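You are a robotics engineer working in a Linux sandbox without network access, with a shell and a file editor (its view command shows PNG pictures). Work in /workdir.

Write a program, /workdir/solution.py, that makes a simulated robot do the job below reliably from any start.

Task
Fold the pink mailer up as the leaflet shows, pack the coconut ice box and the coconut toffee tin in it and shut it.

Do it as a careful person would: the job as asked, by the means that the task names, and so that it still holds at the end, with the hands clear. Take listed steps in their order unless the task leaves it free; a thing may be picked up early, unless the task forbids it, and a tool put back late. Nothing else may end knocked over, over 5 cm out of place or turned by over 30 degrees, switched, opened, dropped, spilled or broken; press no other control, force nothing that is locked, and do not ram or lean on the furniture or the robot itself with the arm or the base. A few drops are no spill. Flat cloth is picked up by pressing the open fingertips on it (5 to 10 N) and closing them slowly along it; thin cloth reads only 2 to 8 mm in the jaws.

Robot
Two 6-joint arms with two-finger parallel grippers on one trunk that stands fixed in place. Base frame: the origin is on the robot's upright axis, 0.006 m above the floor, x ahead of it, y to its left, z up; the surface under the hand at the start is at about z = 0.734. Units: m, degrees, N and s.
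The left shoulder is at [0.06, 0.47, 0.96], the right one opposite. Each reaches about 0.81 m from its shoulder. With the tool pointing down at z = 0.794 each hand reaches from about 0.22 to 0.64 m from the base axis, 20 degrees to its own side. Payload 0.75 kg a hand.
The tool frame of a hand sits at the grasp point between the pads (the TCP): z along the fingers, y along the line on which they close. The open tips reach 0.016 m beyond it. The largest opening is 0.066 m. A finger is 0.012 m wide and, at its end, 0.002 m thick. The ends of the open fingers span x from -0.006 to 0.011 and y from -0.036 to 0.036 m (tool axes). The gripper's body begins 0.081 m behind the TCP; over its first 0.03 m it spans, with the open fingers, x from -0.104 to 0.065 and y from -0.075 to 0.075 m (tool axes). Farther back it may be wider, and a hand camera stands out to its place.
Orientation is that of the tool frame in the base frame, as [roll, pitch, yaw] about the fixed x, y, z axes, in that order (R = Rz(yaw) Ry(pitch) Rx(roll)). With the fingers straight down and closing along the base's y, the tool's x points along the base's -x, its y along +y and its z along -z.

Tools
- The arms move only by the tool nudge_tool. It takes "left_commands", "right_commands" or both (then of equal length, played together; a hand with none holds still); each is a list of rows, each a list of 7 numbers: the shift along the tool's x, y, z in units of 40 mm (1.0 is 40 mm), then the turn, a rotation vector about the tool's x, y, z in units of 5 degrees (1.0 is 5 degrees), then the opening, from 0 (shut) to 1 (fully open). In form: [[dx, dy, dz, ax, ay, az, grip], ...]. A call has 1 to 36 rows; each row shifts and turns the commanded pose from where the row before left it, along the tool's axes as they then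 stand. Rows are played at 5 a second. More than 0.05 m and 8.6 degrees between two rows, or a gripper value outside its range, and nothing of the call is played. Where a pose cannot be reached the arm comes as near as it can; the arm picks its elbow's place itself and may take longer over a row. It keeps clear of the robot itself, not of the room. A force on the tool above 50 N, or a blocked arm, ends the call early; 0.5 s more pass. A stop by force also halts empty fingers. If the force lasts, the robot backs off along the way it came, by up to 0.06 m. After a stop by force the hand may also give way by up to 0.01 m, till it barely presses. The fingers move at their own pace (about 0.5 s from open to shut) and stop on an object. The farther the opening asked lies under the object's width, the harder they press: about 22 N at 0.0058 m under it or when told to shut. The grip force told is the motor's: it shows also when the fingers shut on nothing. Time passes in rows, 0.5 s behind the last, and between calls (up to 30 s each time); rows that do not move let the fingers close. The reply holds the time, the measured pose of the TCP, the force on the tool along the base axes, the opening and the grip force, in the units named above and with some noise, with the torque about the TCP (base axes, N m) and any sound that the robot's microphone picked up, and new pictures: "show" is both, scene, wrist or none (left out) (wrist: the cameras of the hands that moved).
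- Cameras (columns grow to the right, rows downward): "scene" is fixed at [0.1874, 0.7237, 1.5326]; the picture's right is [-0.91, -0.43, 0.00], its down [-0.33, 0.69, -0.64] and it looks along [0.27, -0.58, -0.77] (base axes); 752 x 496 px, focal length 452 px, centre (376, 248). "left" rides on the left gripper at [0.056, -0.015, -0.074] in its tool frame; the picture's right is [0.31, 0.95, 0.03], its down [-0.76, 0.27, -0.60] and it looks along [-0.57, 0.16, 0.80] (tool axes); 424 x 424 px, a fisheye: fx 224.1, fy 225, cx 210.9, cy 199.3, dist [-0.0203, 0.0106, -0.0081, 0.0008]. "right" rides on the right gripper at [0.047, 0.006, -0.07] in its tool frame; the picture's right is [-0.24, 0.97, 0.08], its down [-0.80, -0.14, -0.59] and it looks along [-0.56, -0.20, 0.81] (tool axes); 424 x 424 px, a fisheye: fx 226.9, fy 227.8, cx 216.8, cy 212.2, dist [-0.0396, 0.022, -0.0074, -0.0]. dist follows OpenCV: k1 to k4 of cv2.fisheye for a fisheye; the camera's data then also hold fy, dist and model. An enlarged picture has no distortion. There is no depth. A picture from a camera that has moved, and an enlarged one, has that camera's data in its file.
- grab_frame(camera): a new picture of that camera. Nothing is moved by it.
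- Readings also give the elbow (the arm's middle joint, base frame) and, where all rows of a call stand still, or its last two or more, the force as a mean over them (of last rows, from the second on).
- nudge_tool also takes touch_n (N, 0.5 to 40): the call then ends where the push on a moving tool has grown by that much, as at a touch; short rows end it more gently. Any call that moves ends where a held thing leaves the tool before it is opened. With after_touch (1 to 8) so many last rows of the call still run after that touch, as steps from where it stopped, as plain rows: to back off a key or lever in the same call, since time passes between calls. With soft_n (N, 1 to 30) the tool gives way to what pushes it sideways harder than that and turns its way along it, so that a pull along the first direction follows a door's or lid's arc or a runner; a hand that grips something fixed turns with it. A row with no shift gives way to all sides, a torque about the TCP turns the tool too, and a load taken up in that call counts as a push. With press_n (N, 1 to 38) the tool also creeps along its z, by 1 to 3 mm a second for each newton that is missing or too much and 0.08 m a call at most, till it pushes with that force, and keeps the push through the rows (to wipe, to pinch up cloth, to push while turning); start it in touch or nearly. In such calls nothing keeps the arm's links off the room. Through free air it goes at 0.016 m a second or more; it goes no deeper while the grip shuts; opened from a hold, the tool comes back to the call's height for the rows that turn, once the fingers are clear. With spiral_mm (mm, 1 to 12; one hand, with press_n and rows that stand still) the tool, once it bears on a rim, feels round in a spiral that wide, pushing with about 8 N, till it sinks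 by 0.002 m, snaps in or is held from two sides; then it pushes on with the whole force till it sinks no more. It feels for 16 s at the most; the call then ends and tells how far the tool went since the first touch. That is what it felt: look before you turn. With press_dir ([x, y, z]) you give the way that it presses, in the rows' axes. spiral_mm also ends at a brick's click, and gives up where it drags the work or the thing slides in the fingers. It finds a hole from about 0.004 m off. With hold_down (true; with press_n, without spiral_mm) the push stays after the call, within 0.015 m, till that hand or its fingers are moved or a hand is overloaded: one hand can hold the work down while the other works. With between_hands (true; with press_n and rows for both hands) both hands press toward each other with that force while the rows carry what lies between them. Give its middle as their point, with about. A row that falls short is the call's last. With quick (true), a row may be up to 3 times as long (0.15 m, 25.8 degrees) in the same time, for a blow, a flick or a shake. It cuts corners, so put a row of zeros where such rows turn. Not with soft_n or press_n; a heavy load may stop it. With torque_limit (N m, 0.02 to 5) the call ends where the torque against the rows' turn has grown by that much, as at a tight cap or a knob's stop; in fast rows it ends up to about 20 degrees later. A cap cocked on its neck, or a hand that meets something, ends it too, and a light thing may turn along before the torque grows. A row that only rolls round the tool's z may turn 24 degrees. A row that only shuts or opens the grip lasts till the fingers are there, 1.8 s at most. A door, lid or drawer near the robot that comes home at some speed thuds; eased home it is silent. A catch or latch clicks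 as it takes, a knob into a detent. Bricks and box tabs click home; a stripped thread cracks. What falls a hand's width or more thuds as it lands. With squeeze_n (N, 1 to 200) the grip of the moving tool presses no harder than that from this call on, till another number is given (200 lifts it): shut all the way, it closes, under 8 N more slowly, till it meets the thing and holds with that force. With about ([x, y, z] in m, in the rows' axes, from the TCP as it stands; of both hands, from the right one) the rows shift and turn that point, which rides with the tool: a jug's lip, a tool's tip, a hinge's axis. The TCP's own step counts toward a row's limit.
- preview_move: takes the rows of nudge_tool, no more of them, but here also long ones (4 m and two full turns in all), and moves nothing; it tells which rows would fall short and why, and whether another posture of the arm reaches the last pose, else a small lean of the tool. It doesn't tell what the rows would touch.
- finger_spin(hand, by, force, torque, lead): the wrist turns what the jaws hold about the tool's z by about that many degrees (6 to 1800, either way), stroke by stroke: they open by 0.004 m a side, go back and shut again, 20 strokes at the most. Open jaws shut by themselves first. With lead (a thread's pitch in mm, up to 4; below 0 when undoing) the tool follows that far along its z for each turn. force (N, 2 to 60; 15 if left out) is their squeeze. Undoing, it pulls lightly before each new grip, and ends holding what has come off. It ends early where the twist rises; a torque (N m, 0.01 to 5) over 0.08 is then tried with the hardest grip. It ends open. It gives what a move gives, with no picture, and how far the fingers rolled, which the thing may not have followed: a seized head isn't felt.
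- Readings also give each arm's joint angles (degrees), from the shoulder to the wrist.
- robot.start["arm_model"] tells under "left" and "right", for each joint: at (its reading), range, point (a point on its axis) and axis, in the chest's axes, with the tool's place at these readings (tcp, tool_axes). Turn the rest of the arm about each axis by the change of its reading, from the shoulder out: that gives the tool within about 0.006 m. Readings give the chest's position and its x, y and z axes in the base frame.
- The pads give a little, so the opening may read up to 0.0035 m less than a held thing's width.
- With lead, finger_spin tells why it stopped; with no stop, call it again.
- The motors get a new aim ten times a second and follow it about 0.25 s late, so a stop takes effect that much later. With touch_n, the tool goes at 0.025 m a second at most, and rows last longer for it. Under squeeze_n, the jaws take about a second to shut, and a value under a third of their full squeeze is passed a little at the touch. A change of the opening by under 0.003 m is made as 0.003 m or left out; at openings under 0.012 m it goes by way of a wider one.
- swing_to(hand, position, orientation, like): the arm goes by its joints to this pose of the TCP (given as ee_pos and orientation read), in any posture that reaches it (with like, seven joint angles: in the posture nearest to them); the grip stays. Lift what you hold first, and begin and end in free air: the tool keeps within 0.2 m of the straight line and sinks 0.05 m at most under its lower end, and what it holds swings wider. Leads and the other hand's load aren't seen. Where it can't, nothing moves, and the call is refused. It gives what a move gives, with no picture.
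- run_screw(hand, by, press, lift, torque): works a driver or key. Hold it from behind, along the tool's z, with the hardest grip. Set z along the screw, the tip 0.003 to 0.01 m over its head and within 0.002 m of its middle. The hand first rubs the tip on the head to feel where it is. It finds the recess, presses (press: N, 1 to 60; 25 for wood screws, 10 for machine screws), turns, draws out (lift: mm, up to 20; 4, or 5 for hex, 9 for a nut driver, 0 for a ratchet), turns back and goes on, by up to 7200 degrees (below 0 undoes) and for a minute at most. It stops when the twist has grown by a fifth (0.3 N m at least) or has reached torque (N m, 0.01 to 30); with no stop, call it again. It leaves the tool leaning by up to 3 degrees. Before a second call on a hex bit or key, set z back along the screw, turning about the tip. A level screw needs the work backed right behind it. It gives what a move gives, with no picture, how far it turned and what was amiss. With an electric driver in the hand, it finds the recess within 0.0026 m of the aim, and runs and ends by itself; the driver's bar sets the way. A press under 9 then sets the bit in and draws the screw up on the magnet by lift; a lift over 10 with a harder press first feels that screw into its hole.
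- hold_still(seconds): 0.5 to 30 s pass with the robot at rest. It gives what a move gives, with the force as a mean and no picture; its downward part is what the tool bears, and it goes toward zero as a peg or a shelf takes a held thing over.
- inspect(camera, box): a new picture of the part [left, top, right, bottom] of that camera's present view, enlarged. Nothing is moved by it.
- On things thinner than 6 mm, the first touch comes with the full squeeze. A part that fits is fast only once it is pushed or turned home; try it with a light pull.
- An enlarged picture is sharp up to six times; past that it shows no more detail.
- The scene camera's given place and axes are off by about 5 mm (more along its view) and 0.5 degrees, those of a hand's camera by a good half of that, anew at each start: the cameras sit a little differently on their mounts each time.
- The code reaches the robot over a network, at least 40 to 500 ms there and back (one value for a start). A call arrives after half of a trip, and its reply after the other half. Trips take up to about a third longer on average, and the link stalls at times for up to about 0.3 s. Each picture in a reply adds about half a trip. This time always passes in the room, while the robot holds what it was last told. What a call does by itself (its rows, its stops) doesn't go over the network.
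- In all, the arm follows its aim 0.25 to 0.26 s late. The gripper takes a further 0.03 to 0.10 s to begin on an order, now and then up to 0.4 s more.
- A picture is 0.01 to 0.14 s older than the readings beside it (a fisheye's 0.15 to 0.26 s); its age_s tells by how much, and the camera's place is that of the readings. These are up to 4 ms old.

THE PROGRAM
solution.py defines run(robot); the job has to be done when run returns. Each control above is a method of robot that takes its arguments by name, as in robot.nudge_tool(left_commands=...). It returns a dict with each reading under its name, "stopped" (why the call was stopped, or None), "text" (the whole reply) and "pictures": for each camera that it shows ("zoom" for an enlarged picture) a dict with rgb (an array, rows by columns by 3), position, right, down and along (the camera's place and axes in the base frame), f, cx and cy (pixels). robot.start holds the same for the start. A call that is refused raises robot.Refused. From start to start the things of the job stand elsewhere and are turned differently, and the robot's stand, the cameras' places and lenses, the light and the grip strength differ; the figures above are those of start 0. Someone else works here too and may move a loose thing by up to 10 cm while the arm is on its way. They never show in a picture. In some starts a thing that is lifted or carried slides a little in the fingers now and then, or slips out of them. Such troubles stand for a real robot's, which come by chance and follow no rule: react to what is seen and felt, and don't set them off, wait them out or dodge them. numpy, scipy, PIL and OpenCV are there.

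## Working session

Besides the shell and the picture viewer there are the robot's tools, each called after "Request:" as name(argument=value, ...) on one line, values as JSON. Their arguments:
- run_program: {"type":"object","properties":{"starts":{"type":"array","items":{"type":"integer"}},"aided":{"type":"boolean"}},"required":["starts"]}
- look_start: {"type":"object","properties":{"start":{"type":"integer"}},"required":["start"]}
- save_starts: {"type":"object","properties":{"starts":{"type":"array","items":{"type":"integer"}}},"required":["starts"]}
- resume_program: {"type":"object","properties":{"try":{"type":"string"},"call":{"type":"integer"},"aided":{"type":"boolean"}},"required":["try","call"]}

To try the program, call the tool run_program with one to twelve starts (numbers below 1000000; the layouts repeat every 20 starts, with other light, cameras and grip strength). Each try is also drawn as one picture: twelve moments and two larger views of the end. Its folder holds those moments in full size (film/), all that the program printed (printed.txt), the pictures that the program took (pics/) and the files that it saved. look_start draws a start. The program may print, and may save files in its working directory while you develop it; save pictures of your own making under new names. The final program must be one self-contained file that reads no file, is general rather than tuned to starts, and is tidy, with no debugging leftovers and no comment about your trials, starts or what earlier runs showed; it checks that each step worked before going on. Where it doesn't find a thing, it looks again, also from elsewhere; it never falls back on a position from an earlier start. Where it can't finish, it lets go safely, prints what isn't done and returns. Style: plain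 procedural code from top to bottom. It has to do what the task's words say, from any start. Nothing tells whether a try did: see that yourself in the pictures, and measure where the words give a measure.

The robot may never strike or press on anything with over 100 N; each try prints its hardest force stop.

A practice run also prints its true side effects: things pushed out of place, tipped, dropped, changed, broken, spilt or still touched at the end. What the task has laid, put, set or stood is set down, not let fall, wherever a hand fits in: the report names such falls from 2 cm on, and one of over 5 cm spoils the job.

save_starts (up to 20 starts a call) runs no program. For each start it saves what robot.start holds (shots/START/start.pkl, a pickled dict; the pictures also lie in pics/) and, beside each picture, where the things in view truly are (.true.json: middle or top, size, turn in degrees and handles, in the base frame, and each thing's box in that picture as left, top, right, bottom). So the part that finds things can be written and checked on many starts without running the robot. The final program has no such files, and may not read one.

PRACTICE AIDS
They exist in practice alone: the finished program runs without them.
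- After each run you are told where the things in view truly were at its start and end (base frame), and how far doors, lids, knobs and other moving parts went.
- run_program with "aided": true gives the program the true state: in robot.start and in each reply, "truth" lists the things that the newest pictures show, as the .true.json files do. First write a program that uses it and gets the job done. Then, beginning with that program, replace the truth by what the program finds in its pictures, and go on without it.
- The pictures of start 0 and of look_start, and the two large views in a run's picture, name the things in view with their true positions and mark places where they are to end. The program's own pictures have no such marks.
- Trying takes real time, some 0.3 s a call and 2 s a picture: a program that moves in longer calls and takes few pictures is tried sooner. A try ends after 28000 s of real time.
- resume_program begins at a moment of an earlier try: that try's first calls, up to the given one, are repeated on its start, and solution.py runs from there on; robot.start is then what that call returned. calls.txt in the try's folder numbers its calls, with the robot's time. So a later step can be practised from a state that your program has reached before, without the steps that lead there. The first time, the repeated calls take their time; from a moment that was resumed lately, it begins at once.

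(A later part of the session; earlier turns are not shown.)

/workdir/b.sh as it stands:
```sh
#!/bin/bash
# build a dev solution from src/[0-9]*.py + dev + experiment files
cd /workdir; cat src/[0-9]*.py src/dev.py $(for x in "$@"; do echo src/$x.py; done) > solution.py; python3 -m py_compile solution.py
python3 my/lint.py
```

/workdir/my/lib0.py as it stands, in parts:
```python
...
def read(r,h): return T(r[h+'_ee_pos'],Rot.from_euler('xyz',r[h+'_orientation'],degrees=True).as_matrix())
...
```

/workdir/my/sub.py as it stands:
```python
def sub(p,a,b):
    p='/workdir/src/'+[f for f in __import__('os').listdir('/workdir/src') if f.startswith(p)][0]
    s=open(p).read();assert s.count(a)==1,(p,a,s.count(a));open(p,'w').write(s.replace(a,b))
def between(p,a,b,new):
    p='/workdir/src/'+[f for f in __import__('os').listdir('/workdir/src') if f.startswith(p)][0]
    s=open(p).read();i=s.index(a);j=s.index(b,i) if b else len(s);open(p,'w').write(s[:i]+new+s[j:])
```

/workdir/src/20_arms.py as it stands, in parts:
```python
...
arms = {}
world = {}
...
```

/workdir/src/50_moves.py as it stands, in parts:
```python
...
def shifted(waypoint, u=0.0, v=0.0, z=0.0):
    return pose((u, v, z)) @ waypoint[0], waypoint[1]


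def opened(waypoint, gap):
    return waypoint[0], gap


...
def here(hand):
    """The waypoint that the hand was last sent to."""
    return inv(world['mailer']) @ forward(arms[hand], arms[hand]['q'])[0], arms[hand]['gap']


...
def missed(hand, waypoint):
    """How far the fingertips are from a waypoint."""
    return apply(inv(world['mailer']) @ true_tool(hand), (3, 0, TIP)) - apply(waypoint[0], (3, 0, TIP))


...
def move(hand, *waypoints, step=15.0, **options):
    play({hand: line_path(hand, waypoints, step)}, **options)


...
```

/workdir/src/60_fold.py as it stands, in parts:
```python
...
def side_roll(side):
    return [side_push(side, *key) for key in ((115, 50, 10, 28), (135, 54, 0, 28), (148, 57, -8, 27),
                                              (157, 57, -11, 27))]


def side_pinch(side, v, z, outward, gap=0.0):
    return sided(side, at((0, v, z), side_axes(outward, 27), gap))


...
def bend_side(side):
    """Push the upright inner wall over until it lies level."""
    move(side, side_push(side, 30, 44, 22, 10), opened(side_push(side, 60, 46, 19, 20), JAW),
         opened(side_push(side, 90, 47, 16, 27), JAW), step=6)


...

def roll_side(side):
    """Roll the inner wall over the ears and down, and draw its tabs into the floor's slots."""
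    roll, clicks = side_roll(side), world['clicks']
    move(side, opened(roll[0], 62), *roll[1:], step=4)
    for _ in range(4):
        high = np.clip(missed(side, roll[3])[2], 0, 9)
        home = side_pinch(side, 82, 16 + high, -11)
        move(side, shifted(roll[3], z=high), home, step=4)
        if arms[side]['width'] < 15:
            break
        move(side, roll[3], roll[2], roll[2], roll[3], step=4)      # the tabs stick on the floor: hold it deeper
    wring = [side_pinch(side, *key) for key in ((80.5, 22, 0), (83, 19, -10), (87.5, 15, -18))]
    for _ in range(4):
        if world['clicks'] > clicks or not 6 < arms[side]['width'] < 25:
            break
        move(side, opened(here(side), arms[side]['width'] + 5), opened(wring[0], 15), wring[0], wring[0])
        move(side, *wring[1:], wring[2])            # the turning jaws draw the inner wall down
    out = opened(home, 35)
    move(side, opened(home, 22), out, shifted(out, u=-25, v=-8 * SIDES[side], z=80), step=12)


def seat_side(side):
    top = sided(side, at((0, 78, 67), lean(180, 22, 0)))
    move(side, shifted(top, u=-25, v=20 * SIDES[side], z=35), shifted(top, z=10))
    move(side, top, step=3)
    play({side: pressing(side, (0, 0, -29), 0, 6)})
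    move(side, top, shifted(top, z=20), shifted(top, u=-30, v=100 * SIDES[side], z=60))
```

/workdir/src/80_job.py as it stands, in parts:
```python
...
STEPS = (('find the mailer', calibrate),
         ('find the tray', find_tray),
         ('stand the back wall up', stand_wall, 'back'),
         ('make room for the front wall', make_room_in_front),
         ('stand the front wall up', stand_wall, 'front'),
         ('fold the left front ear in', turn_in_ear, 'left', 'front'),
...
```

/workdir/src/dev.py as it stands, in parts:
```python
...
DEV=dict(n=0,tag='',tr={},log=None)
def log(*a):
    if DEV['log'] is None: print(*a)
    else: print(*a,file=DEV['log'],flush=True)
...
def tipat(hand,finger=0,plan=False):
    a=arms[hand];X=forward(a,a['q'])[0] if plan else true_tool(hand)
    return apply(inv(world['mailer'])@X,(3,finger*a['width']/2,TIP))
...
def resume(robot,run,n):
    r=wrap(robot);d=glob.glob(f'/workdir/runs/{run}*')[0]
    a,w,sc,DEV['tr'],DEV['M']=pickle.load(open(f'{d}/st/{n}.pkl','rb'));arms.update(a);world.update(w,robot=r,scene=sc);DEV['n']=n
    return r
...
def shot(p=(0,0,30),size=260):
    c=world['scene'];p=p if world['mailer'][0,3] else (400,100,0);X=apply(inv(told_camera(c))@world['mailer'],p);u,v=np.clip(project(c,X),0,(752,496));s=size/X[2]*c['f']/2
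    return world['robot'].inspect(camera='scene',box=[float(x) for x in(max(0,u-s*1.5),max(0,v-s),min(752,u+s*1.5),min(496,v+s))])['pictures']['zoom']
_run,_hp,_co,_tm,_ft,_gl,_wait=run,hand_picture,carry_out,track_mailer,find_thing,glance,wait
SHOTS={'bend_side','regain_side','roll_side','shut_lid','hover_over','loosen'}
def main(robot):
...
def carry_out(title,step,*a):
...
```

```bash
cd /workdir; cat > src/x1.py <<'EOF'
def main(robot):
    resume(robot,'054_start68',304);s='right'
    def sh(): shot((0,-70,50),220)
    def mv(*w,**k): move(s,*w,**k);sh()
    for z in (46,46):
        p=side_pinch(s,80.5,z,0)
        mv(opened(here(s),arms[s]['width']+3.5),side_pinch(s,80.5,min(tipat(s)[2]+6,z),0,12.2),opened(p,12.2),opened(p,12.2),step=8)
        mv(p,p)
        mv(side_pinch(s,82,z-3,-10),side_pinch(s,84,z-7,-20),side_pinch(s,84,z-7,-20))
EOF
./b.sh x1
```

```text
(no output)
```

Request:
resume_program(try="054_start68", call=304, aided=true)

```text
start 68: the program ran to its end; ended at 567 s after 18 calls; force stops 0; side effects: gift front is still touched; gift right side is still touched; gift right inner is still touched; picture: runs/059_start68/film.png
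truly, at the start (base frame, m): pink mailer middle [0.352, 0.136, 0.734], turned -121.0 degrees; coconut ice box middle [0.358, -0.223, 0.747], turned 90.0 degrees; pink mailer inside top [0.355, 0.134, 0.736], turned -121.0 degrees; coconut toffee tin middle [0.429, -0.244, 0.746], turned 128.0 degrees; pink mailer front wall middle [0.277, 0.182, 0.734], turned to 0.0 degrees (shut 90.0, open 0.0); pink mailer right outer wall middle [0.292, 0.038, 0.734], turned to -0.0 degrees (shut 90.0, open 0.0); pink mailer right front ear middle [0.223, 0.092, 0.734], turned to -0.0 degrees (shut 90.0, open 0.0); pink mailer back wall middle [0.427, 0.09, 0.734], turned to -0.0 degrees (shut 90.0, open 0.0); pink mailer right wall top middle [0.274, 0.008, 0.734], turned to 0.0 degrees (shut 90.0, open 0.0); pink mailer left outer wall middle [0.412, 0.234, 0.734], turned to -0.0 degrees (shut 90.0, open 0.0); pink mailer right back ear middle [0.371, 0.001, 0.734], turned to 0.0 degrees (shut 90.0, open 0.0); pink mailer left front ear middle [0.333, 0.271, 0.734], turned to -0.0 degrees (shut 90.0, open 0.0); pink mailer left back ear middle [0.481, 0.181, 0.734], turned to 0.0 degrees (shut 90.0, open 0.0); pink mailer right inner wall middle [0.256, -0.021, 0.734], turned to 0.0 degrees (shut 90.0, open 0.0); pink mailer left wall top middle [0.43, 0.264, 0.734], turned to 0.0 degrees (shut 90.0, open 0.0); pink mailer lid middle [0.501, 0.045, 0.734], turned to -0.0 degrees (shut 90.0, open 0.0)
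truly, at the end (base frame, m): pink mailer middle [0.387, 0.065, 0.737], turned -87.0 degrees; coconut ice box middle [0.358, -0.223, 0.747], turned 90.0 degrees; pink mailer inside top [0.391, 0.065, 0.738], turned -87.0 degrees; coconut toffee tin middle [0.429, -0.244, 0.746], turned 128.0 degrees; pink mailer right wall top middle [0.392, -0.013, 0.803], turned to 76.1 degrees (shut 90.0, open 0.0); pink mailer right inner wall middle [0.392, -0.011, 0.772], turned to 104.1 degrees (shut 90.0, open 0.0); pink mailer right outer wall middle [0.392, -0.017, 0.77], turned to 90.4 degrees (shut 90.0, open 0.0); pink mailer right front ear middle [0.36, -0.016, 0.769], turned to 90.0 degrees (shut 90.0, open 0.0); pink mailer right back ear middle [0.427, -0.012, 0.771], turned to 90.1 degrees (shut 90.0, open 0.0); pink mailer left front ear middle [0.351, 0.141, 0.765], turned to 94.7 degrees (shut 90.0, open 0.0); pink mailer front wall middle [0.33, 0.062, 0.768], turned to 89.1 degrees (shut 90.0, open 0.0); pink mailer right lid wing middle [0.461, -0.023, 0.857], turned to 1.4 degrees (shut 90.0, open 0.0); pink mailer left back ear middle [0.417, 0.147, 0.767], turned to 90.8 degrees (shut 90.0, open 0.0); pink mailer back wall middle [0.447, 0.069, 0.768], turned to 83.8 degrees (shut 90.0, open 0.0); pink mailer left outer wall middle [0.38, 0.18, 0.734], turned to 1.5 degrees (shut 90.0, open 0.0); pink mailer lid middle [0.456, 0.072, 0.854], turned to 0.6 degrees (shut 90.0, open 0.0)
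truly, parts that move: pink mailer front wall turns from 90 (shut) to 0 (open) degrees: 0 at the start, 0 to 89.5 on the way, 89.1 at the end; pink mailer right outer wall turns from 90 (shut) to 0 (open) degrees: -0 at the start, -0 to 90.4 on the way, 90.4 at the end; pink mailer right front ear turns from 90 (shut) to 0 (open) degrees: -0 at the start, -0 to 90 on the way, 90 at the end; pink mailer back wall turns from 90 (shut) to 0 (open) degrees: -0 at the start, -0 to 84.2 on the way, 83.8 at the end; pink mailer right wall top turns from 90 (shut) to 0 (open) degrees: 0 at the start, 0 to 76.1 on the way, 76.1 at the end; pink mailer left outer wall turns from 90 (shut) to 0 (open) degrees: -0 at the start, -0 to 1.6 on the way, 1.5 at the end; pink mailer right back ear turns from 90 (shut) to 0 (open) degrees: 0 at the start, 0 to 90.1 on the way, 90.1 at the end; pink mailer left front ear turns from 90 (shut) to 0 (open) degrees: -0 at the start, -0 to 94.7 on the way, 94.7 at the end
```

```bash
cd /workdir && ./L
```

```text
runs/059_start68
 ! 305 ['stopped in row 4 (right hand): the held thing left the tool; the commanded pose is now the measured one']
306 554s mv l [-57.8 34.1 45. ] err [-0.6 -0. -1.6] F [-2 3 -1] w2.2 
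308 556s mv r [ -0. -80.5 46. ] err [ 1.2 -1.5 -0. ] F [ 2 3 -2] w13.3 
 T 309 ([0.384, 0.063, 0.736], 4.0, 1) front=90 back=84 lid=1 RO=90 RT=74 RI=105 
310 558s mv r [ -0. -80.5 46. ] err [ 2.2 -2.2 0.7] F [3 3 0] w8.3 
 T 311 ([0.384, 0.064, 0.735], 4.0, 1) front=89 back=84 lid=1 RO=90 RT=75 RI=106 
312 559s mv r [ -0. -84. 39.] err [ 2.9 -0.5 9. ] F [ -7 -15 8] w13.9 
 T 313 ([0.386, 0.064, 0.737], 3.0, 1) front=89 back=84 lid=1 RO=90 RT=75 RI=106 
 ! 314 ['stopped in row 6 (right hand): the held thing left the tool; the commanded pose is now the measured one']
315 562s mv l [-57.8 34.1 45. ] err [ 0. -0.2 -1. ] F [-2 2 -1] w2.2 
317 564s mv r [ -0. -80.5 46. ] err [ 1.2 -2.2 -1.2] F [ 5 6 -2] w10.6 
 T 318 ([0.384, 0.064, 0.735], 4.0, 1) front=89 back=84 lid=1 RO=90 RT=75 RI=104 
319 565s mv r [ -0. -80.5 46. ] err [ 1.7 -2.3 -1.2] F [4 5 0] w8.4 
 T 320 ([0.385, 0.064, 0.735], 4.0, 1) front=89 back=84 lid=1 RO=90 RT=76 RI=104 
321 567s mv r [ -0. -84. 39.] err [3.9 0.3 8.1] F [ -6 -15 7] w14.2 
 T 322 ([0.387, 0.065, 0.737], 3.0, 2) front=89 back=84 lid=1 RO=90 RT=76 RI=104 
```

```bash
cd /workdir; cat > src/x1.py <<'EOF'
def main(robot):
    resume(robot,'054_start68',304);s='right'
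    def sh(): shot((0,-70,50),220)
    def mv(*w,**k): move(s,*w,**k);sh()
    p=side_pinch(s,80.5,22,0)
    mv(p,p)
    p=opened(p,13)
    mv(p,p,p)
    _wait(2);sh()
    for _ in range(2):
        mv(shifted(p,z=14),step=7)
        mv(*[shifted(p,v=2.5*(-1)**(k//2),z=14-1.6*k) for k in range(14)])
    log('V2')
    mv(shifted(p,z=14),step=7)
    for z in (10,3,-4):
        mv(shifted(p,z=z),opened(shifted(p,z=z-3),0),opened(shifted(p,z=z-5),0),shifted(p,z=z-5),shifted(p,z=z-5))
EOF
./b.sh x1
```

```text
(no output)
```

Request:
resume_program(try="054_start68", call=304, aided=true)

```text
start 68: the program ran to its end; ended at 579 s after 26 calls; force stops 0; side effects: gift front is still touched; gift right side is still touched; gift right inner is still touched; picture: runs/060_start68/film.png
truly, at the start (base frame, m): pink mailer middle [0.352, 0.136, 0.734], turned -121.0 degrees; coconut ice box middle [0.358, -0.223, 0.747], turned 90.0 degrees; pink mailer inside top [0.355, 0.134, 0.736], turned -121.0 degrees; coconut toffee tin middle [0.429, -0.244, 0.746], turned 128.0 degrees; pink mailer front wall middle [0.277, 0.182, 0.734], turned to 0.0 degrees (shut 90.0, open 0.0); pink mailer right outer wall middle [0.292, 0.038, 0.734], turned to -0.0 degrees (shut 90.0, open 0.0); pink mailer right front ear middle [0.223, 0.092, 0.734], turned to -0.0 degrees (shut 90.0, open 0.0); pink mailer back wall middle [0.427, 0.09, 0.734], turned to -0.0 degrees (shut 90.0, open 0.0); pink mailer right wall top middle [0.274, 0.008, 0.734], turned to 0.0 degrees (shut 90.0, open 0.0); pink mailer left outer wall middle [0.412, 0.234, 0.734], turned to -0.0 degrees (shut 90.0, open 0.0); pink mailer right back ear middle [0.371, 0.001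, 0.734], turned to 0.0 degrees (shut 90.0, open 0.0); pink mailer left front ear middle [0.333, 0.271, 0.734], turned to -0.0 degrees (shut 90.0, open 0.0); pink mailer left back ear middle [0.481, 0.181, 0.734], turned to 0.0 degrees (shut 90.0, open 0.0); pink mailer right inner wall middle [0.256, -0.021, 0.734], turned to 0.0 degrees (shut 90.0, open 0.0); pink mailer left wall top middle [0.43, 0.264, 0.734], turned to 0.0 degrees (shut 90.0, open 0.0); pink mailer lid middle [0.501, 0.045, 0.734], turned to -0.0 degrees (shut 90.0, open 0.0)
truly, at the end (base frame, m): pink mailer middle [0.384, 0.065, 0.735], turned -86.0 degrees; coconut ice box middle [0.358, -0.223, 0.747], turned 90.0 degrees; pink mailer inside top [0.388, 0.065, 0.737], turned -86.0 degrees; coconut toffee tin middle [0.429, -0.244, 0.746], turned 128.0 degrees; pink mailer right outer wall middle [0.39, -0.018, 0.766], turned to 90.3 degrees (shut 90.0, open 0.0); pink mailer right inner wall middle [0.389, -0.01, 0.769], turned to 107.7 degrees (shut 90.0, open 0.0); pink mailer right wall top middle [0.39, -0.015, 0.799], turned to 68.7 degrees (shut 90.0, open 0.0); pink mailer right back ear middle [0.425, -0.013, 0.767], turned to 89.9 degrees (shut 90.0, open 0.0); pink mailer left front ear middle [0.348, 0.14, 0.766], turned to 94.6 degrees (shut 90.0, open 0.0); pink mailer front wall middle [0.328, 0.061, 0.766], turned to 89.9 degrees (shut 90.0, open 0.0); pink mailer back wall middle [0.445, 0.068, 0.767], turned to 83.1 degrees (shut 90.0, open 0.0); pink mailer left back ear middle [0.415, 0.146, 0.769], turned to 90.8 degrees (shut 90.0, open 0.0); pink mailer left outer wall middle [0.377, 0.18, 0.737], turned to 0.7 degrees (shut 90.0, open 0.0); pink mailer right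 lid wing middle [0.46, -0.027, 0.852], turned to 1.4 degrees (shut 90.0, open 0.0); pink mailer left wall top middle [0.375, 0.214, 0.738], turned to 0.9 degrees (shut 90.0, open 0.0); pink mailer lid middle [0.455, 0.068, 0.852], turned to 0.6 degrees (shut 90.0, open 0.0)
truly, parts that move: pink mailer front wall turns from 90 (shut) to 0 (open) degrees: 0 at the start, 0 to 91.3 on the way, 89.9 at the end; pink mailer right outer wall turns from 90 (shut) to 0 (open) degrees: -0 at the start, -0 to 90.4 on the way, 90.3 at the end; pink mailer right front ear turns from 90 (shut) to 0 (open) degrees: -0 at the start, -0 to -0 on the way, -0 at the end; pink mailer back wall turns from 90 (shut) to 0 (open) degrees: -0 at the start, -0 to 84.2 on the way, 83.1 at the end; pink mailer right wall top turns from 90 (shut) to 0 (open) degrees: 0 at the start, 0 to 70.5 on the way, 68.7 at the end; pink mailer left outer wall turns from 90 (shut) to 0 (open) degrees: -0 at the start, -0 to 1.3 on the way, 0.7 at the end; pink mailer right back ear turns from 90 (shut) to 0 (open) degrees: 0 at the start, 0 to 90 on the way, 89.9 at the end; pink mailer left front ear turns from 90 (shut) to 0 (open) degrees: -0 at the start, -0 to 94.7 on the way, 94.6 at the end
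```

```bash
cd /workdir && ./L | sed -E 's/\(\[0.*\) front/front/; s/lid=1//'
```

```text
runs/060_start68
305 553s mv r [ -0. -80.5 22. ] err [-0.2 -0.6 -0.8] F [ 4 7 -3] w8.2 
 T 306 front=89 back=84  RO=90 RT=69 RI=112 
307 554s mv r [ -0. -80.5 22. ] err [ 0.2 -0.1 0.8] F [3 7 0] w13.3 
 T 308 front=89 back=84  RO=90 RT=70 RI=105 
311 558s mv r [ -0. -80.5 36. ] err [-1.7 -2.4 -4.1] F [ 2 3 -4] w13.4 
 T 312 front=89 back=84  RO=90 RT=70 RI=104 
313 562s mv r [ -0. -78. 15.2] err [ 3.2 -1.7 2.1] F [ -4 -12 5] w14.2 
 T 314 front=90 back=84  RO=90 RT=70 RI=105 
 ! 315 ['stopped in row 3 (right hand): the held thing left the tool; the commanded pose is now the measured one']
316 564s mv l [-57.8 34.1 45. ] err [-1.6 -1.3 -1.8] F [-2 1 0] w2.2 
317 565s mv r [ 0. -80.5 36. ] err [ 0.2 -2.7 -2. ] F [ 0 4 -3] w13.1 
 T 318 front=91 back=84  RO=90 RT=70 RI=104 
319 569s mv r [ -0. -78. 15.2] err [ 2.7 -3.1 3.4] F [-3 -8 5] w13.7 
 T 320 front=90 back=84  RO=90 RT=70 RI=105 
V2
 ! 321 ['stopped in row 3 (right hand): the held thing left the tool; the commanded pose is now the measured one']
322 572s mv l [-57.8 34.1 45. ] err [-1.5 -1.3 -1.1] F [-2 1 -2] w2.2 
323 573s mv r [ 0. -80.5 36. ] err [-1.4 -3.9 -2.3] F [-1 1 -3] w13.1 
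 T 324 front=91 back=83  RO=90 RT=70 RI=104 
325 575s mv r [ -0. -80.5 27. ] err [ 0.5 -3. -0.1] F [-3 -4 2] w13.6 
 T 326 front=90 back=83  RO=90 RT=70 RI=106 
327 577s mv r [ -0. -80.5 20. ] err [ 3.2 -1.1 1.9] F [-4 -8 4] w12.0 
 T 328 front=90 back=83  RO=90 RT=69 RI=107 
329 579s mv r [ -0. -80.5 13. ] err [ 3.4 -0.3 3.1] F [-3 -6 5] w12.1 
 T 330 front=90 back=83  RO=90 RT=69 RI=108 
```

```bash
cd /workdir; cat > src/x1.py <<'EOF'
def main(robot):
    resume(robot,'054_start68',304);s='right'
    def sh(): shot((0,-70,50),220)
    def mv(*w,**k): move(s,*w,**k);sh()
    p=side_pinch(s,80.5,22,0)
    for n in (4,2.5,8):
        log('squeeze',n)
        mv(here(s),here(s),p,shifted(p,z=10),shifted(p,z=10),squeeze_n=n,step=6)
        mv(shifted(p,z=-12),step=3)
EOF
./b.sh x1
```

```text
(no output)
```

Request:
resume_program(try="054_start68", call=304, aided=true)

```text
start 68: the program ran to its end; ended at 565 s after 12 calls; force stops 0; side effects: gift front is still touched; gift right side is still touched; gift right inner is still touched; picture: runs/061_start68/film.png
truly, at the start (base frame, m): pink mailer middle [0.352, 0.136, 0.734], turned -121.0 degrees; coconut ice box middle [0.358, -0.223, 0.747], turned 90.0 degrees; pink mailer inside top [0.355, 0.134, 0.736], turned -121.0 degrees; coconut toffee tin middle [0.429, -0.244, 0.746], turned 128.0 degrees; pink mailer front wall middle [0.277, 0.182, 0.734], turned to 0.0 degrees (shut 90.0, open 0.0); pink mailer right outer wall middle [0.292, 0.038, 0.734], turned to -0.0 degrees (shut 90.0, open 0.0); pink mailer right front ear middle [0.223, 0.092, 0.734], turned to -0.0 degrees (shut 90.0, open 0.0); pink mailer back wall middle [0.427, 0.09, 0.734], turned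 to -0.0 degrees (shut 90.0, open 0.0); pink mailer right wall top middle [0.274, 0.008, 0.734], turned to 0.0 degrees (shut 90.0, open 0.0); pink mailer left outer wall middle [0.412, 0.234, 0.734], turned to -0.0 degrees (shut 90.0, open 0.0); pink mailer right back ear middle [0.371, 0.001, 0.734], turned to 0.0 degrees (shut 90.0, open 0.0); pink mailer left front ear middle [0.333, 0.271, 0.734], turned to -0.0 degrees (shut 90.0, open 0.0); pink mailer left back ear middle [0.481, 0.181, 0.734], turned to 0.0 degrees (shut 90.0, open 0.0); pink mailer right inner wall middle [0.256, -0.021, 0.734], turned to 0.0 degrees (shut 90.0, open 0.0); pink mailer left wall top middle [0.43, 0.264, 0.734], turned to 0.0 degrees (shut 90.0, open 0.0); pink mailer lid middle [0.501, 0.045, 0.734], turned to -0.0 degrees (shut 90.0, open 0.0)
truly, at the end (base frame, m): pink mailer middle [0.386, 0.066, 0.734], turned -85.0 degrees; coconut ice box middle [0.358, -0.223, 0.747], turned 90.0 degrees; pink mailer inside top [0.39, 0.066, 0.736], turned -85.0 degrees; coconut toffee tin middle [0.429, -0.244, 0.746], turned 128.0 degrees; pink mailer right outer wall middle [0.393, -0.017, 0.766], turned to 90.2 degrees (shut 90.0, open 0.0); pink mailer right inner wall middle [0.393, -0.011, 0.768], turned to 103.0 degrees (shut 90.0, open 0.0); pink mailer right wall top middle [0.393, -0.013, 0.798], turned to 77.3 degrees (shut 90.0, open 0.0); pink mailer right back ear middle [0.427, -0.011, 0.767], turned to 89.8 degrees (shut 90.0, open 0.0); pink mailer left front ear middle [0.347, 0.141, 0.765], turned to 94.7 degrees (shut 90.0, open 0.0); pink mailer front wall middle [0.329, 0.061, 0.765], turned to 89.2 degrees (shut 90.0, open 0.0); pink mailer left back ear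 middle [0.413, 0.148, 0.767], turned to 90.9 degrees (shut 90.0, open 0.0); pink mailer back wall middle [0.445, 0.071, 0.766], turned to 84.2 degrees (shut 90.0, open 0.0); pink mailer left outer wall middle [0.376, 0.18, 0.735], turned to 0.8 degrees (shut 90.0, open 0.0); pink mailer right lid wing middle [0.461, -0.023, 0.852], turned to 1.4 degrees (shut 90.0, open 0.0); pink mailer left wall top middle [0.373, 0.215, 0.735], turned to 1.0 degrees (shut 90.0, open 0.0); pink mailer lid middle [0.454, 0.072, 0.852], turned to 0.6 degrees (shut 90.0, open 0.0)
truly, parts that move: pink mailer front wall turns from 90 (shut) to 0 (open) degrees: 0 at the start, 0 to 91.2 on the way, 89.2 at the end; pink mailer right outer wall turns from 90 (shut) to 0 (open) degrees: -0 at the start, -0 to 90.4 on the way, 90.2 at the end; pink mailer right front ear turns from 90 (shut) to 0 (open) degrees: -0 at the start, -0 to -0 on the way, -0 at the end; pink mailer back wall turns from 90 (shut) to 0 (open) degrees: -0 at the start, -0 to 84.2 on the way, 84.2 at the end; pink mailer right wall top turns from 90 (shut) to 0 (open) degrees: 0 at the start, 0 to 77.5 on the way, 77.3 at the end; pink mailer left outer wall turns from 90 (shut) to 0 (open) degrees: -0 at the start, -0 to 1.1 on the way, 0.8 at the end; pink mailer right back ear turns from 90 (shut) to 0 (open) degrees: 0 at the start, 0 to 90 on the way, 89.8 at the end; pink mailer left front ear turns from 90 (shut) to 0 (open) degrees: -0 at the start, -0 to 94.7 on the way, 94.7 at the end
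```

```bash
cd /workdir && ./L | sed -E 's/lid=1//'
```

```text
runs/061_start68
squeeze 4
305 553s mv r [ 0. -80.5 32. ] err [-1.2 -2.8 -7.2] F [ 4 7 -6] w8.6 
 T 306 ([0.385, 0.064, 0.735], 4.0, 1) front=89 back=84  RO=90 RT=76 RI=105 
307 556s mv r [ -0. -80.5 10. ] err [ 5. -0. 7.9] F [ -7 -10 10] w9.0 
 T 308 ([0.386, 0.067, 0.734], 5.0, 0) front=89 back=84  RO=90 RT=76 RI=104 
squeeze 2.5
309 558s mv r [ 0. -80.5 32. ] err [-0.4 -3.7 -9.8] F [ 4 5 -8] w8.6 
 T 310 ([0.384, 0.063, 0.738], 4.0, 3) front=91 back=84  RO=90 RT=77 RI=104 
311 560s mv r [ -0. -80.5 10. ] err [ 4. -0.8 7.5] F [ -7 -11 10] w8.8 
 T 312 ([0.386, 0.066, 0.734], 5.0, 0) front=89 back=84  RO=90 RT=77 RI=104 
squeeze 8
313 562s mv r [ 0. -80.5 32. ] err [ -1.5 -4.5 -10.5] F [ 4 6 -9] w8.6 
 T 314 ([0.384, 0.062, 0.737], 3.0, 3) front=91 back=84  RO=90 RT=77 RI=103 
315 565s mv r [ -0. -80.5 10. ] err [ 4.9 -0.8 7.4] F [-6 -9 10] w8.8 
 T 316 ([0.386, 0.066, 0.734], 5.0, 0) front=89 back=84  RO=90 RT=77 RI=103 
```

```bash
cd /workdir; cat > src/x1.py <<'EOF'
def main(robot):
    resume(robot,'054_start68',304);s='right';DEV['quiet']=1
    def sh(t): shot((0,-70,50),220);log('>>',t,[round(DEV['tr']['right '+k]) for k in('outer','top','inner')],round(arms[s]['width'],1),round(world['reply']['clock']))
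    def mv(t,*w,**k): move(s,*w,**k);sh(t)
    p=side_pinch(s,80.5,22,0)
    for n,lean_ in ((5,0),(7,0),(200,0),(5,-4),(3,0),(12,0)):
        q=side_pinch(s,80.5,22,lean_)
        mv('open',opened(here(s),arms[s]['width']+5),opened(q,17),opened(q,17),opened(q,17))
        mv(f'close {n} {lean_}',q,q,q,q,squeeze_n=n)
        mv('stay',q,q,q,q,q)
        mv('reset',p,p,side_pinch(s,74,22,18),side_pinch(s,74,22,18),squeeze_n=200)
EOF
./b.sh x1
```

```text
(no output)
```

Request:
resume_program(try="054_start68", call=304, aided=true)

```text
start 68: the program ran to its end; ended at 604 s after 51 calls; force stops 0; side effects: gift front is still touched; gift right side is still touched; gift right inner is still touched; picture: runs/062_start68/film.png
truly, at the start (base frame, m): pink mailer middle [0.352, 0.136, 0.734], turned -121.0 degrees; coconut ice box middle [0.358, -0.223, 0.747], turned 90.0 degrees; pink mailer inside top [0.355, 0.134, 0.736], turned -121.0 degrees; coconut toffee tin middle [0.429, -0.244, 0.746], turned 128.0 degrees; pink mailer front wall middle [0.277, 0.182, 0.734], turned to 0.0 degrees (shut 90.0, open 0.0); pink mailer right outer wall middle [0.292, 0.038, 0.734], turned to -0.0 degrees (shut 90.0, open 0.0); pink mailer right front ear middle [0.223, 0.092, 0.734], turned to -0.0 degrees (shut 90.0, open 0.0); pink mailer back wall middle [0.427, 0.09, 0.734], turned to -0.0 degrees (shut 90.0, open 0.0); pink mailer right wall top middle [0.274, 0.008, 0.734], turned to 0.0 degrees (shut 90.0, open 0.0); pink mailer left outer wall middle [0.412, 0.234, 0.734], turned to -0.0 degrees (shut 90.0, open 0.0); pink mailer right back ear middle [0.371, 0.001, 0.734], turned to 0.0 degrees (shut 90.0, open 0.0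); pink mailer left front ear middle [0.333, 0.271, 0.734], turned to -0.0 degrees (shut 90.0, open 0.0); pink mailer left back ear middle [0.481, 0.181, 0.734], turned to 0.0 degrees (shut 90.0, open 0.0); pink mailer right inner wall middle [0.256, -0.021, 0.734], turned to 0.0 degrees (shut 90.0, open 0.0); pink mailer left wall top middle [0.43, 0.264, 0.734], turned to 0.0 degrees (shut 90.0, open 0.0); pink mailer lid middle [0.501, 0.045, 0.734], turned to -0.0 degrees (shut 90.0, open 0.0)
truly, at the end (base frame, m): pink mailer middle [0.383, 0.066, 0.743], turned -84.0 degrees; coconut ice box middle [0.358, -0.223, 0.747], turned 90.0 degrees; pink mailer inside top [0.387, 0.067, 0.744], turned -84.0 degrees; coconut toffee tin middle [0.429, -0.244, 0.746], turned 128.0 degrees; pink mailer right outer wall middle [0.393, -0.019, 0.766], turned to 89.7 degrees (shut 90.0, open 0.0); pink mailer right inner wall middle [0.392, -0.011, 0.77], turned to 109.9 degrees (shut 90.0, open 0.0); pink mailer right wall top middle [0.393, -0.019, 0.799], turned to 65.6 degrees (shut 90.0, open 0.0); pink mailer right front ear middle [0.361, -0.019, 0.765], turned to 89.5 degrees (shut 90.0, open 0.0); pink mailer right back ear middle [0.427, -0.012, 0.767], turned to 89.5 degrees (shut 90.0, open 0.0); pink mailer left front ear middle [0.343, 0.137, 0.781], turned to 94.6 degrees (shut 90.0, open 0.0); pink mailer front wall middle [0.327, 0.057, 0.774], turned to 89.4 degrees (shut 90.0, open 0.0); pink mailer left back ear middle [0.41, 0.146, 0.783], turned to 90.8 degrees (shut 90.0, open 0.0); pink mailer back wall middle [0.443, 0.07, 0.774], turned to 83.4 degrees (shut 90.0, open 0.0); pink mailer left outer wall middle [0.37, 0.18, 0.754], turned to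 0.2 degrees (shut 90.0, open 0.0); pink mailer right lid wing middle [0.464, -0.032, 0.85], turned to 1.4 degrees (shut 90.0, open 0.0); pink mailer left wall top middle [0.366, 0.215, 0.758], turned to 0.9 degrees (shut 90.0, open 0.0)
truly, parts that move: pink mailer front wall turns from 90 (shut) to 0 (open) degrees: 0 at the start, 0 to 90.1 on the way, 89.4 at the end; pink mailer right outer wall turns from 90 (shut) to 0 (open) degrees: -0 at the start, -0 to 90.4 on the way, 89.7 at the end; pink mailer right front ear turns from 90 (shut) to 0 (open) degrees: -0 at the start, -0 to 89.5 on the way, 89.5 at the end; pink mailer back wall turns from 90 (shut) to 0 (open) degrees: -0 at the start, -0 to 84.2 on the way, 83.4 at the end; pink mailer right wall top turns from 90 (shut) to 0 (open) degrees: 0 at the start, 0 to 73.6 on the way, 65.6 at the end; pink mailer left outer wall turns from 90 (shut) to 0 (open) degrees: -0 at the start, -0 to 0.4 on the way, 0.2 at the end; pink mailer right back ear turns from 90 (shut) to 0 (open) degrees: 0 at the start, 0 to 90.1 on the way, 89.5 at the end; pink mailer left front ear turns from 90 (shut) to 0 (open) degrees: -0 at the start, -0 to 94.7 on the way, 94.6 at the end
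```

```bash
cd /workdir && ./L | grep -E '>>|!|ABORT' | cut -c1-80
```

```text
>> open [89, 71, 100] 17.2 553
>> close 5 0 [90, 71, 103] 13.3 555
>> stay [90, 71, 104] 13.3 557
>> reset [89, 66, 105] 17.2 559
>> open [89, 74, 99] 15.8 562
>> close 7 0 [90, 72, 101] 14.5 563
>> stay [90, 72, 101] 14.5 565
>> reset [89, 66, 104] 17.8 568
 ! 321 ['stopped in row 6 (right hand): the held thing left the tool; the comman
>> open [89, 74, 99] 15.7 573
>> close 200 0 [90, 68, 112] 8.2 574
>> stay [90, 68, 112] 8.2 576
>> reset [90, 65, 109] 14.2 578
>> open [90, 71, 102] 16.6 581
>> close 5 -4 [90, 71, 102] 16.6 582
>> stay [90, 71, 102] 16.6 584
>> reset [90, 65, 109] 13.9 586
>> open [89, 73, 100] 16.7 588
>> close 3 0 [90, 69, 108] 12.5 590
>> stay [90, 69, 108] 12.4 592
>> reset [90, 66, 110] 13.2 595
>> open [89, 73, 100] 16.6 597
>> close 12 0 [90, 69, 111] 9.0 599
>> stay [90, 69, 111] 9.0 601
>> reset [90, 66, 110] 13.1 603
```

```bash
cd /workdir; cat > src/x1.py <<'EOF'
def main(robot):
    resume(robot,'054_start68',304);s='right';DEV['quiet']=1
    def sh(t): shot((0,-70,50),220);log('>>',t,[round(DEV['tr']['right '+k]) for k in('outer','top','inner')],round(arms[s]['width'],1),round(world['reply']['clock']))
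    def mv(t,*w,**k): move(s,*w,**k);sh(t)
    p=side_pinch(s,80.5,22,0)
    def P(a,gap,dz=0): return side_pinch(s,80.5-a*.3,22+dz,a,gap)
    for k,(gap,rate,dz) in enumerate(((13,.7,0),(13,.7,0),(13,1.5,0),(13,.7,-.4),(12,.7,-.4))):
        mv('lean',P(0,0),P(0,0),P(-12,0),P(-12,0))
        A=np.arange(-12,2,rate)
        if k==1:
            for j in range(0,len(A),3): mv(f'  at {A[j:j+3][-1]:.1f}',*[P(a,gap) for a in A[j:j+3]])
        else: mv(f'ease {gap} {rate} {dz}',*[P(a,gap,dz*(a+12)) for a in A])
        move(s,p,p,side_pinch(s,74,22,18),side_pinch(s,74,22,18))
        mv('reset',opened(here(s),arms[s]['width']+5),opened(p,17),opened(p,17))
EOF
./b.sh x1
```

```text
(no output)
```

Request:
resume_program(try="054_start68", call=304, aided=true)

```text
start 68: the program ran to its end; ended at 608 s after 47 calls; force stops 0; side effects: gift front is still touched; gift right side is still touched; picture: runs/063_start68/film.png
truly, at the start (base frame, m): pink mailer middle [0.352, 0.136, 0.734], turned -121.0 degrees; coconut ice box middle [0.358, -0.223, 0.747], turned 90.0 degrees; pink mailer inside top [0.355, 0.134, 0.736], turned -121.0 degrees; coconut toffee tin middle [0.429, -0.244, 0.746], turned 128.0 degrees; pink mailer front wall middle [0.277, 0.182, 0.734], turned to 0.0 degrees (shut 90.0, open 0.0); pink mailer right outer wall middle [0.292, 0.038, 0.734], turned to -0.0 degrees (shut 90.0, open 0.0); pink mailer right front ear middle [0.223, 0.092, 0.734], turned to -0.0 degrees (shut 90.0, open 0.0); pink mailer back wall middle [0.427, 0.09, 0.734], turned to -0.0 degrees (shut 90.0, open 0.0); pink mailer right wall top middle [0.274, 0.008, 0.734], turned to 0.0 degrees (shut 90.0, open 0.0); pink mailer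 left outer wall middle [0.412, 0.234, 0.734], turned to -0.0 degrees (shut 90.0, open 0.0); pink mailer right back ear middle [0.371, 0.001, 0.734], turned to 0.0 degrees (shut 90.0, open 0.0); pink mailer left front ear middle [0.333, 0.271, 0.734], turned to -0.0 degrees (shut 90.0, open 0.0); pink mailer left back ear middle [0.481, 0.181, 0.734], turned to 0.0 degrees (shut 90.0, open 0.0); pink mailer right inner wall middle [0.256, -0.021, 0.734], turned to 0.0 degrees (shut 90.0, open 0.0); pink mailer left wall top middle [0.43, 0.264, 0.734], turned to 0.0 degrees (shut 90.0, open 0.0); pink mailer lid middle [0.501, 0.045, 0.734], turned to -0.0 degrees (shut 90.0, open 0.0)
truly, at the end (base frame, m): pink mailer middle [0.384, 0.065, 0.74], turned -87.0 degrees; coconut ice box middle [0.358, -0.223, 0.747], turned 90.0 degrees; pink mailer inside top [0.388, 0.065, 0.742], turned -87.0 degrees; coconut toffee tin middle [0.429, -0.244, 0.746], turned 128.0 degrees; pink mailer right inner wall middle [0.388, -0.013, 0.769], turned to 104.1 degrees (shut 90.0, open 0.0); pink mailer right outer wall middle [0.389, -0.02, 0.767], turned to 89.8 degrees (shut 90.0, open 0.0); pink mailer right wall top middle [0.388, -0.019, 0.799], turned to 75.1 degrees (shut 90.0, open 0.0); pink mailer right back ear middle [0.424, -0.015, 0.769], turned to 89.5 degrees (shut 90.0, open 0.0); pink mailer left front ear middle [0.348, 0.14, 0.774], turned to 91.9 degrees (shut 90.0, open 0.0); pink mailer front wall middle [0.328, 0.06, 0.77], turned to 90.8 degrees (shut 90.0, open 0.0); pink mailer left back ear middle [0.415, 0.144, 0.778], turned to 90.6 degrees (shut 90.0, open 0.0); pink mailer back wall middle [0.444, 0.067, 0.772], turned to 83.0 degrees (shut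 90.0, open 0.0); pink mailer left outer wall middle [0.378, 0.18, 0.747], turned to 0.6 degrees (shut 90.0, open 0.0); pink mailer right lid wing middle [0.458, -0.033, 0.853], turned to 1.3 degrees (shut 90.0, open 0.0); pink mailer left wall top middle [0.376, 0.214, 0.75], turned to 0.9 degrees (shut 90.0, open 0.0); pink mailer lid middle [0.453, 0.062, 0.858], turned to 0.4 degrees (shut 90.0, open 0.0)
truly, parts that move: pink mailer front wall turns from 90 (shut) to 0 (open) degrees: 0 at the start, 0 to 90.9 on the way, 90.8 at the end; pink mailer right outer wall turns from 90 (shut) to 0 (open) degrees: -0 at the start, -0 to 90.4 on the way, 89.8 at the end; pink mailer right front ear turns from 90 (shut) to 0 (open) degrees: -0 at the start, -0 to -0 on the way, -0 at the end; pink mailer back wall turns from 90 (shut) to 0 (open) degrees: -0 at the start, -0 to 84.2 on the way, 83 at the end; pink mailer right wall top turns from 90 (shut) to 0 (open) degrees: 0 at the start, 0 to 78.5 on the way, 75.1 at the end; pink mailer left outer wall turns from 90 (shut) to 0 (open) degrees: -0 at the start, -0 to 3.2 on the way, 0.6 at the end; pink mailer right back ear turns from 90 (shut) to 0 (open) degrees: 0 at the start, 0 to 90.1 on the way, 89.5 at the end; pink mailer left front ear turns from 90 (shut) to 0 (open) degrees: -0 at the start, -0 to 94.7 on the way, 91.9 at the end
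```

```bash
cd /workdir && ./L | grep -E '>>|!|ABORT' | cut -c1-80
```

```text
>> lean [90, 70, 110] 12.1 554
>> ease 13 0.7 0 [90, 72, 107] 11.8 558
>> reset [90, 73, 106] 17.4 563
>> lean [90, 76, 104] 11.8 565
>> at -10.6 [90, 77, 103] 13.1 566
>> at -8.5 [90, 77, 102] 12.8 567
>> at -6.4 [90, 77, 102] 12.8 569
>> at -4.3 [90, 77, 102] 13.0 570
>> at -2.2 [90, 77, 102] 13.0 571
>> at -0.1 [90, 77, 102] 13.1 573
>> at 1.3 [90, 77, 102] 13.0 574
>> reset [90, 76, 103] 17.5 578
>> lean [90, 78, 102] 11.4 580
>> ease 13 1.5 0 [90, 78, 102] 13.7 582
>> reset [90, 76, 103] 17.8 586
>> lean [90, 78, 102] 10.9 588
>> ease 13 0.7 -0.4 [90, 77, 102] 13.4 593
>> reset [90, 75, 104] 16.6 597
>> lean [90, 77, 103] 10.3 599
>> ease 12 0.7 -0.4 [90, 77, 102] 12.7 604
>> reset [90, 75, 104] 16.6 608
```

```bash
cd /workdir; python3 - <<'EOF'
exec(open('/workdir/my/sub.py').read())
s=open('src/60_fold.py').read()
a=s.index("def roll_side(side):");b=s.index("def seat_side(side):")
s=s[:a]+'''def roll_side(side):
    """Roll the inner wall over the ears and down, and pinch it against the outer wall."""
    roll = side_roll(side)
    move(side, opened(roll[0], 62), *roll[1:], step=4)
    for _ in range(4):
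        high = np.clip(missed(side, roll[3])[2], 0, 9)
        move(side, shifted(roll[3], z=high), side_pinch(side, 82, 16 + high, -11), step=4)
        if arms[side]['width'] < 15:
            break
        move(side, roll[3], roll[2], roll[2], roll[3], step=4)      # the tabs stick on the floor: hold it deeper


def catch_tabs(side):
    """As slanted jaws slowly come upright the tabs find their slots; slanting them again draws the tabs in."""
    clicks, upright = world['clicks'], side_pinch(side, 80.5, 22, 0)
    ease = [side_pinch(side, 80.5 - 0.3 * outward, 22, outward, 13) for outward in np.arange(-12, 2, 0.7)]
    wring = [side_pinch(side, *key) for key in ((83, 19, -10), (87.5, 15, -18), (87.5, 15, -18))]
    move(side, *ease)
    for _ in range(4):
        if world['clicks'] > clicks:
            break
        move(side, upright, upright, *wring)
        move(side, *ease)
    move(side, opened(upright, 22), opened(upright, 35), shifted(opened(upright, 35), u=-25, z=80), step=12)


'''+s[b:]
open('src/60_fold.py','w').write(s)
sub('80',"        roll_side(side)\n","        roll_side(side)\n        catch_tabs(side)\n")
EOF
sed -i "s/SHOTS={'bend_side',/SHOTS={'catch_tabs','bend_side',/" src/dev.py
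cat > src/x1.py <<'EOF'
def main(robot):
    resume(robot,'054_start68',298);s='right'
    bend_side(s);world['folds'].update({'right outer':90,'right top':85,'right inner':95});roll_side(s);catch_tabs(s)
    for st in STEPS[10:14]:
        if not carry_out(*st): break
EOF
./b.sh x1
```

```text
(no output)
```

Request:
resume_program(try="054_start68", call=298, aided=true)

```text
start 68: the program ran to its end; ended at 696 s after 107 calls; force stops 0; side effects: gift front is still touched; picture: runs/064_start68/film.png
truly, at the start (base frame, m): pink mailer middle [0.352, 0.136, 0.734], turned -121.0 degrees; coconut ice box middle [0.358, -0.223, 0.747], turned 90.0 degrees; pink mailer inside top [0.355, 0.134, 0.736], turned -121.0 degrees; coconut toffee tin middle [0.429, -0.244, 0.746], turned 128.0 degrees; pink mailer front wall middle [0.277, 0.182, 0.734], turned to 0.0 degrees (shut 90.0, open 0.0); pink mailer right outer wall middle [0.292, 0.038, 0.734], turned to -0.0 degrees (shut 90.0, open 0.0); pink mailer right front ear middle [0.223, 0.092, 0.734], turned to -0.0 degrees (shut 90.0, open 0.0); pink mailer back wall middle [0.427, 0.09, 0.734], turned to -0.0 degrees (shut 90.0, open 0.0); pink mailer right wall top middle [0.274, 0.008, 0.734], turned to 0.0 degrees (shut 90.0, open 0.0); pink mailer left outer wall middle [0.412, 0.234, 0.734], turned to -0.0 degrees (shut 90.0, open 0.0); pink mailer right back ear middle [0.371, 0.001, 0.734], turned to 0.0 degrees (shut 90.0, open 0.0); pink mailer left front ear middle [0.333, 0.271, 0.734], turned to -0.0 degrees (shut 90.0, open 0.0); pink mailer left back ear middle [0.481, 0.181, 0.734], turned to 0.0 degrees (shut 90.0, open 0.0); pink mailer right inner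 wall middle [0.256, -0.021, 0.734], turned to 0.0 degrees (shut 90.0, open 0.0); pink mailer left wall top middle [0.43, 0.264, 0.734], turned to 0.0 degrees (shut 90.0, open 0.0); pink mailer lid middle [0.501, 0.045, 0.734], turned to -0.0 degrees (shut 90.0, open 0.0)
truly, at the end (base frame, m): pink mailer middle [0.383, 0.064, 0.736], turned -87.0 degrees; coconut ice box middle [0.358, -0.223, 0.747], turned 90.0 degrees; pink mailer inside top [0.387, 0.064, 0.737], turned -87.0 degrees; coconut toffee tin middle [0.429, -0.244, 0.746], turned 128.0 degrees; pink mailer front wall middle [0.326, 0.061, 0.767], turned to 89.9 degrees (shut 90.0, open 0.0); pink mailer right wall top middle [0.388, -0.015, 0.8], turned to 89.5 degrees (shut 90.0, open 0.0); pink mailer right inner wall middle [0.387, -0.012, 0.769], turned to 89.9 degrees (shut 90.0, open 0.0); pink mailer right outer wall middle [0.388, -0.019, 0.769], turned to 89.6 degrees (shut 90.0, open 0.0); pink mailer right back ear middle [0.419, -0.014, 0.768], turned to 89.5 degrees (shut 90.0, open 0.0); pink mailer back wall middle [0.44, 0.068, 0.768], turned to 89.4 degrees (shut 90.0, open 0.0); pink mailer left front ear middle [0.347, 0.142, 0.765], turned to 89.5 degrees (shut 90.0, open 0.0); pink mailer right lid wing middle [0.445, -0.026, 0.856], turned to 1.3 degrees (shut 90.0, open 0.0); pink mailer lid middle [0.44, 0.069, 0.854], turned to 0.5 degrees (shut 90.0, open 0.0); pink mailer left inner wall middle [0.378, 0.14, 0.767], turned to 91.3 degrees (shut 90.0, open 0.0); pink mailer left wall top middle [0.378, 0.145, 0.798], turned to 88.0 degrees (shut 90.0, open 0.0); pink mailer left lid wing middle [0.434, 0.164, 0.852], turned to 0.2 degrees (shut 90.0, open 0.0)
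truly, parts that move: pink mailer front wall turns from 90 (shut) to 0 (open) degrees: 0 at the start, 0 to 90 on the way, 89.9 at the end; pink mailer right outer wall turns from 90 (shut) to 0 (open) degrees: -0 at the start, -0 to 90.5 on the way, 89.6 at the end; pink mailer right front ear turns from 90 (shut) to 0 (open) degrees: -0 at the start, -0 to 94.1 on the way, 89.5 at the end; pink mailer back wall turns from 90 (shut) to 0 (open) degrees: -0 at the start, -0 to 89.4 on the way, 89.4 at the end; pink mailer right wall top turns from 90 (shut) to 0 (open) degrees: 0 at the start, 0 to 91.1 on the way, 89.5 at the end; pink mailer left outer wall turns from 90 (shut) to 0 (open) degrees: -0 at the start, -0 to 90.4 on the way, 89.5 at the end; pink mailer right back ear turns from 90 (shut) to 0 (open) degrees: 0 at the start, 0 to 91.1 on the way, 89.5 at the end; pink mailer left front ear turns from 90 (shut) to 0 (open) degrees: -0 at the start, -0 to 94.7 on the way, 89.5 at the end
```

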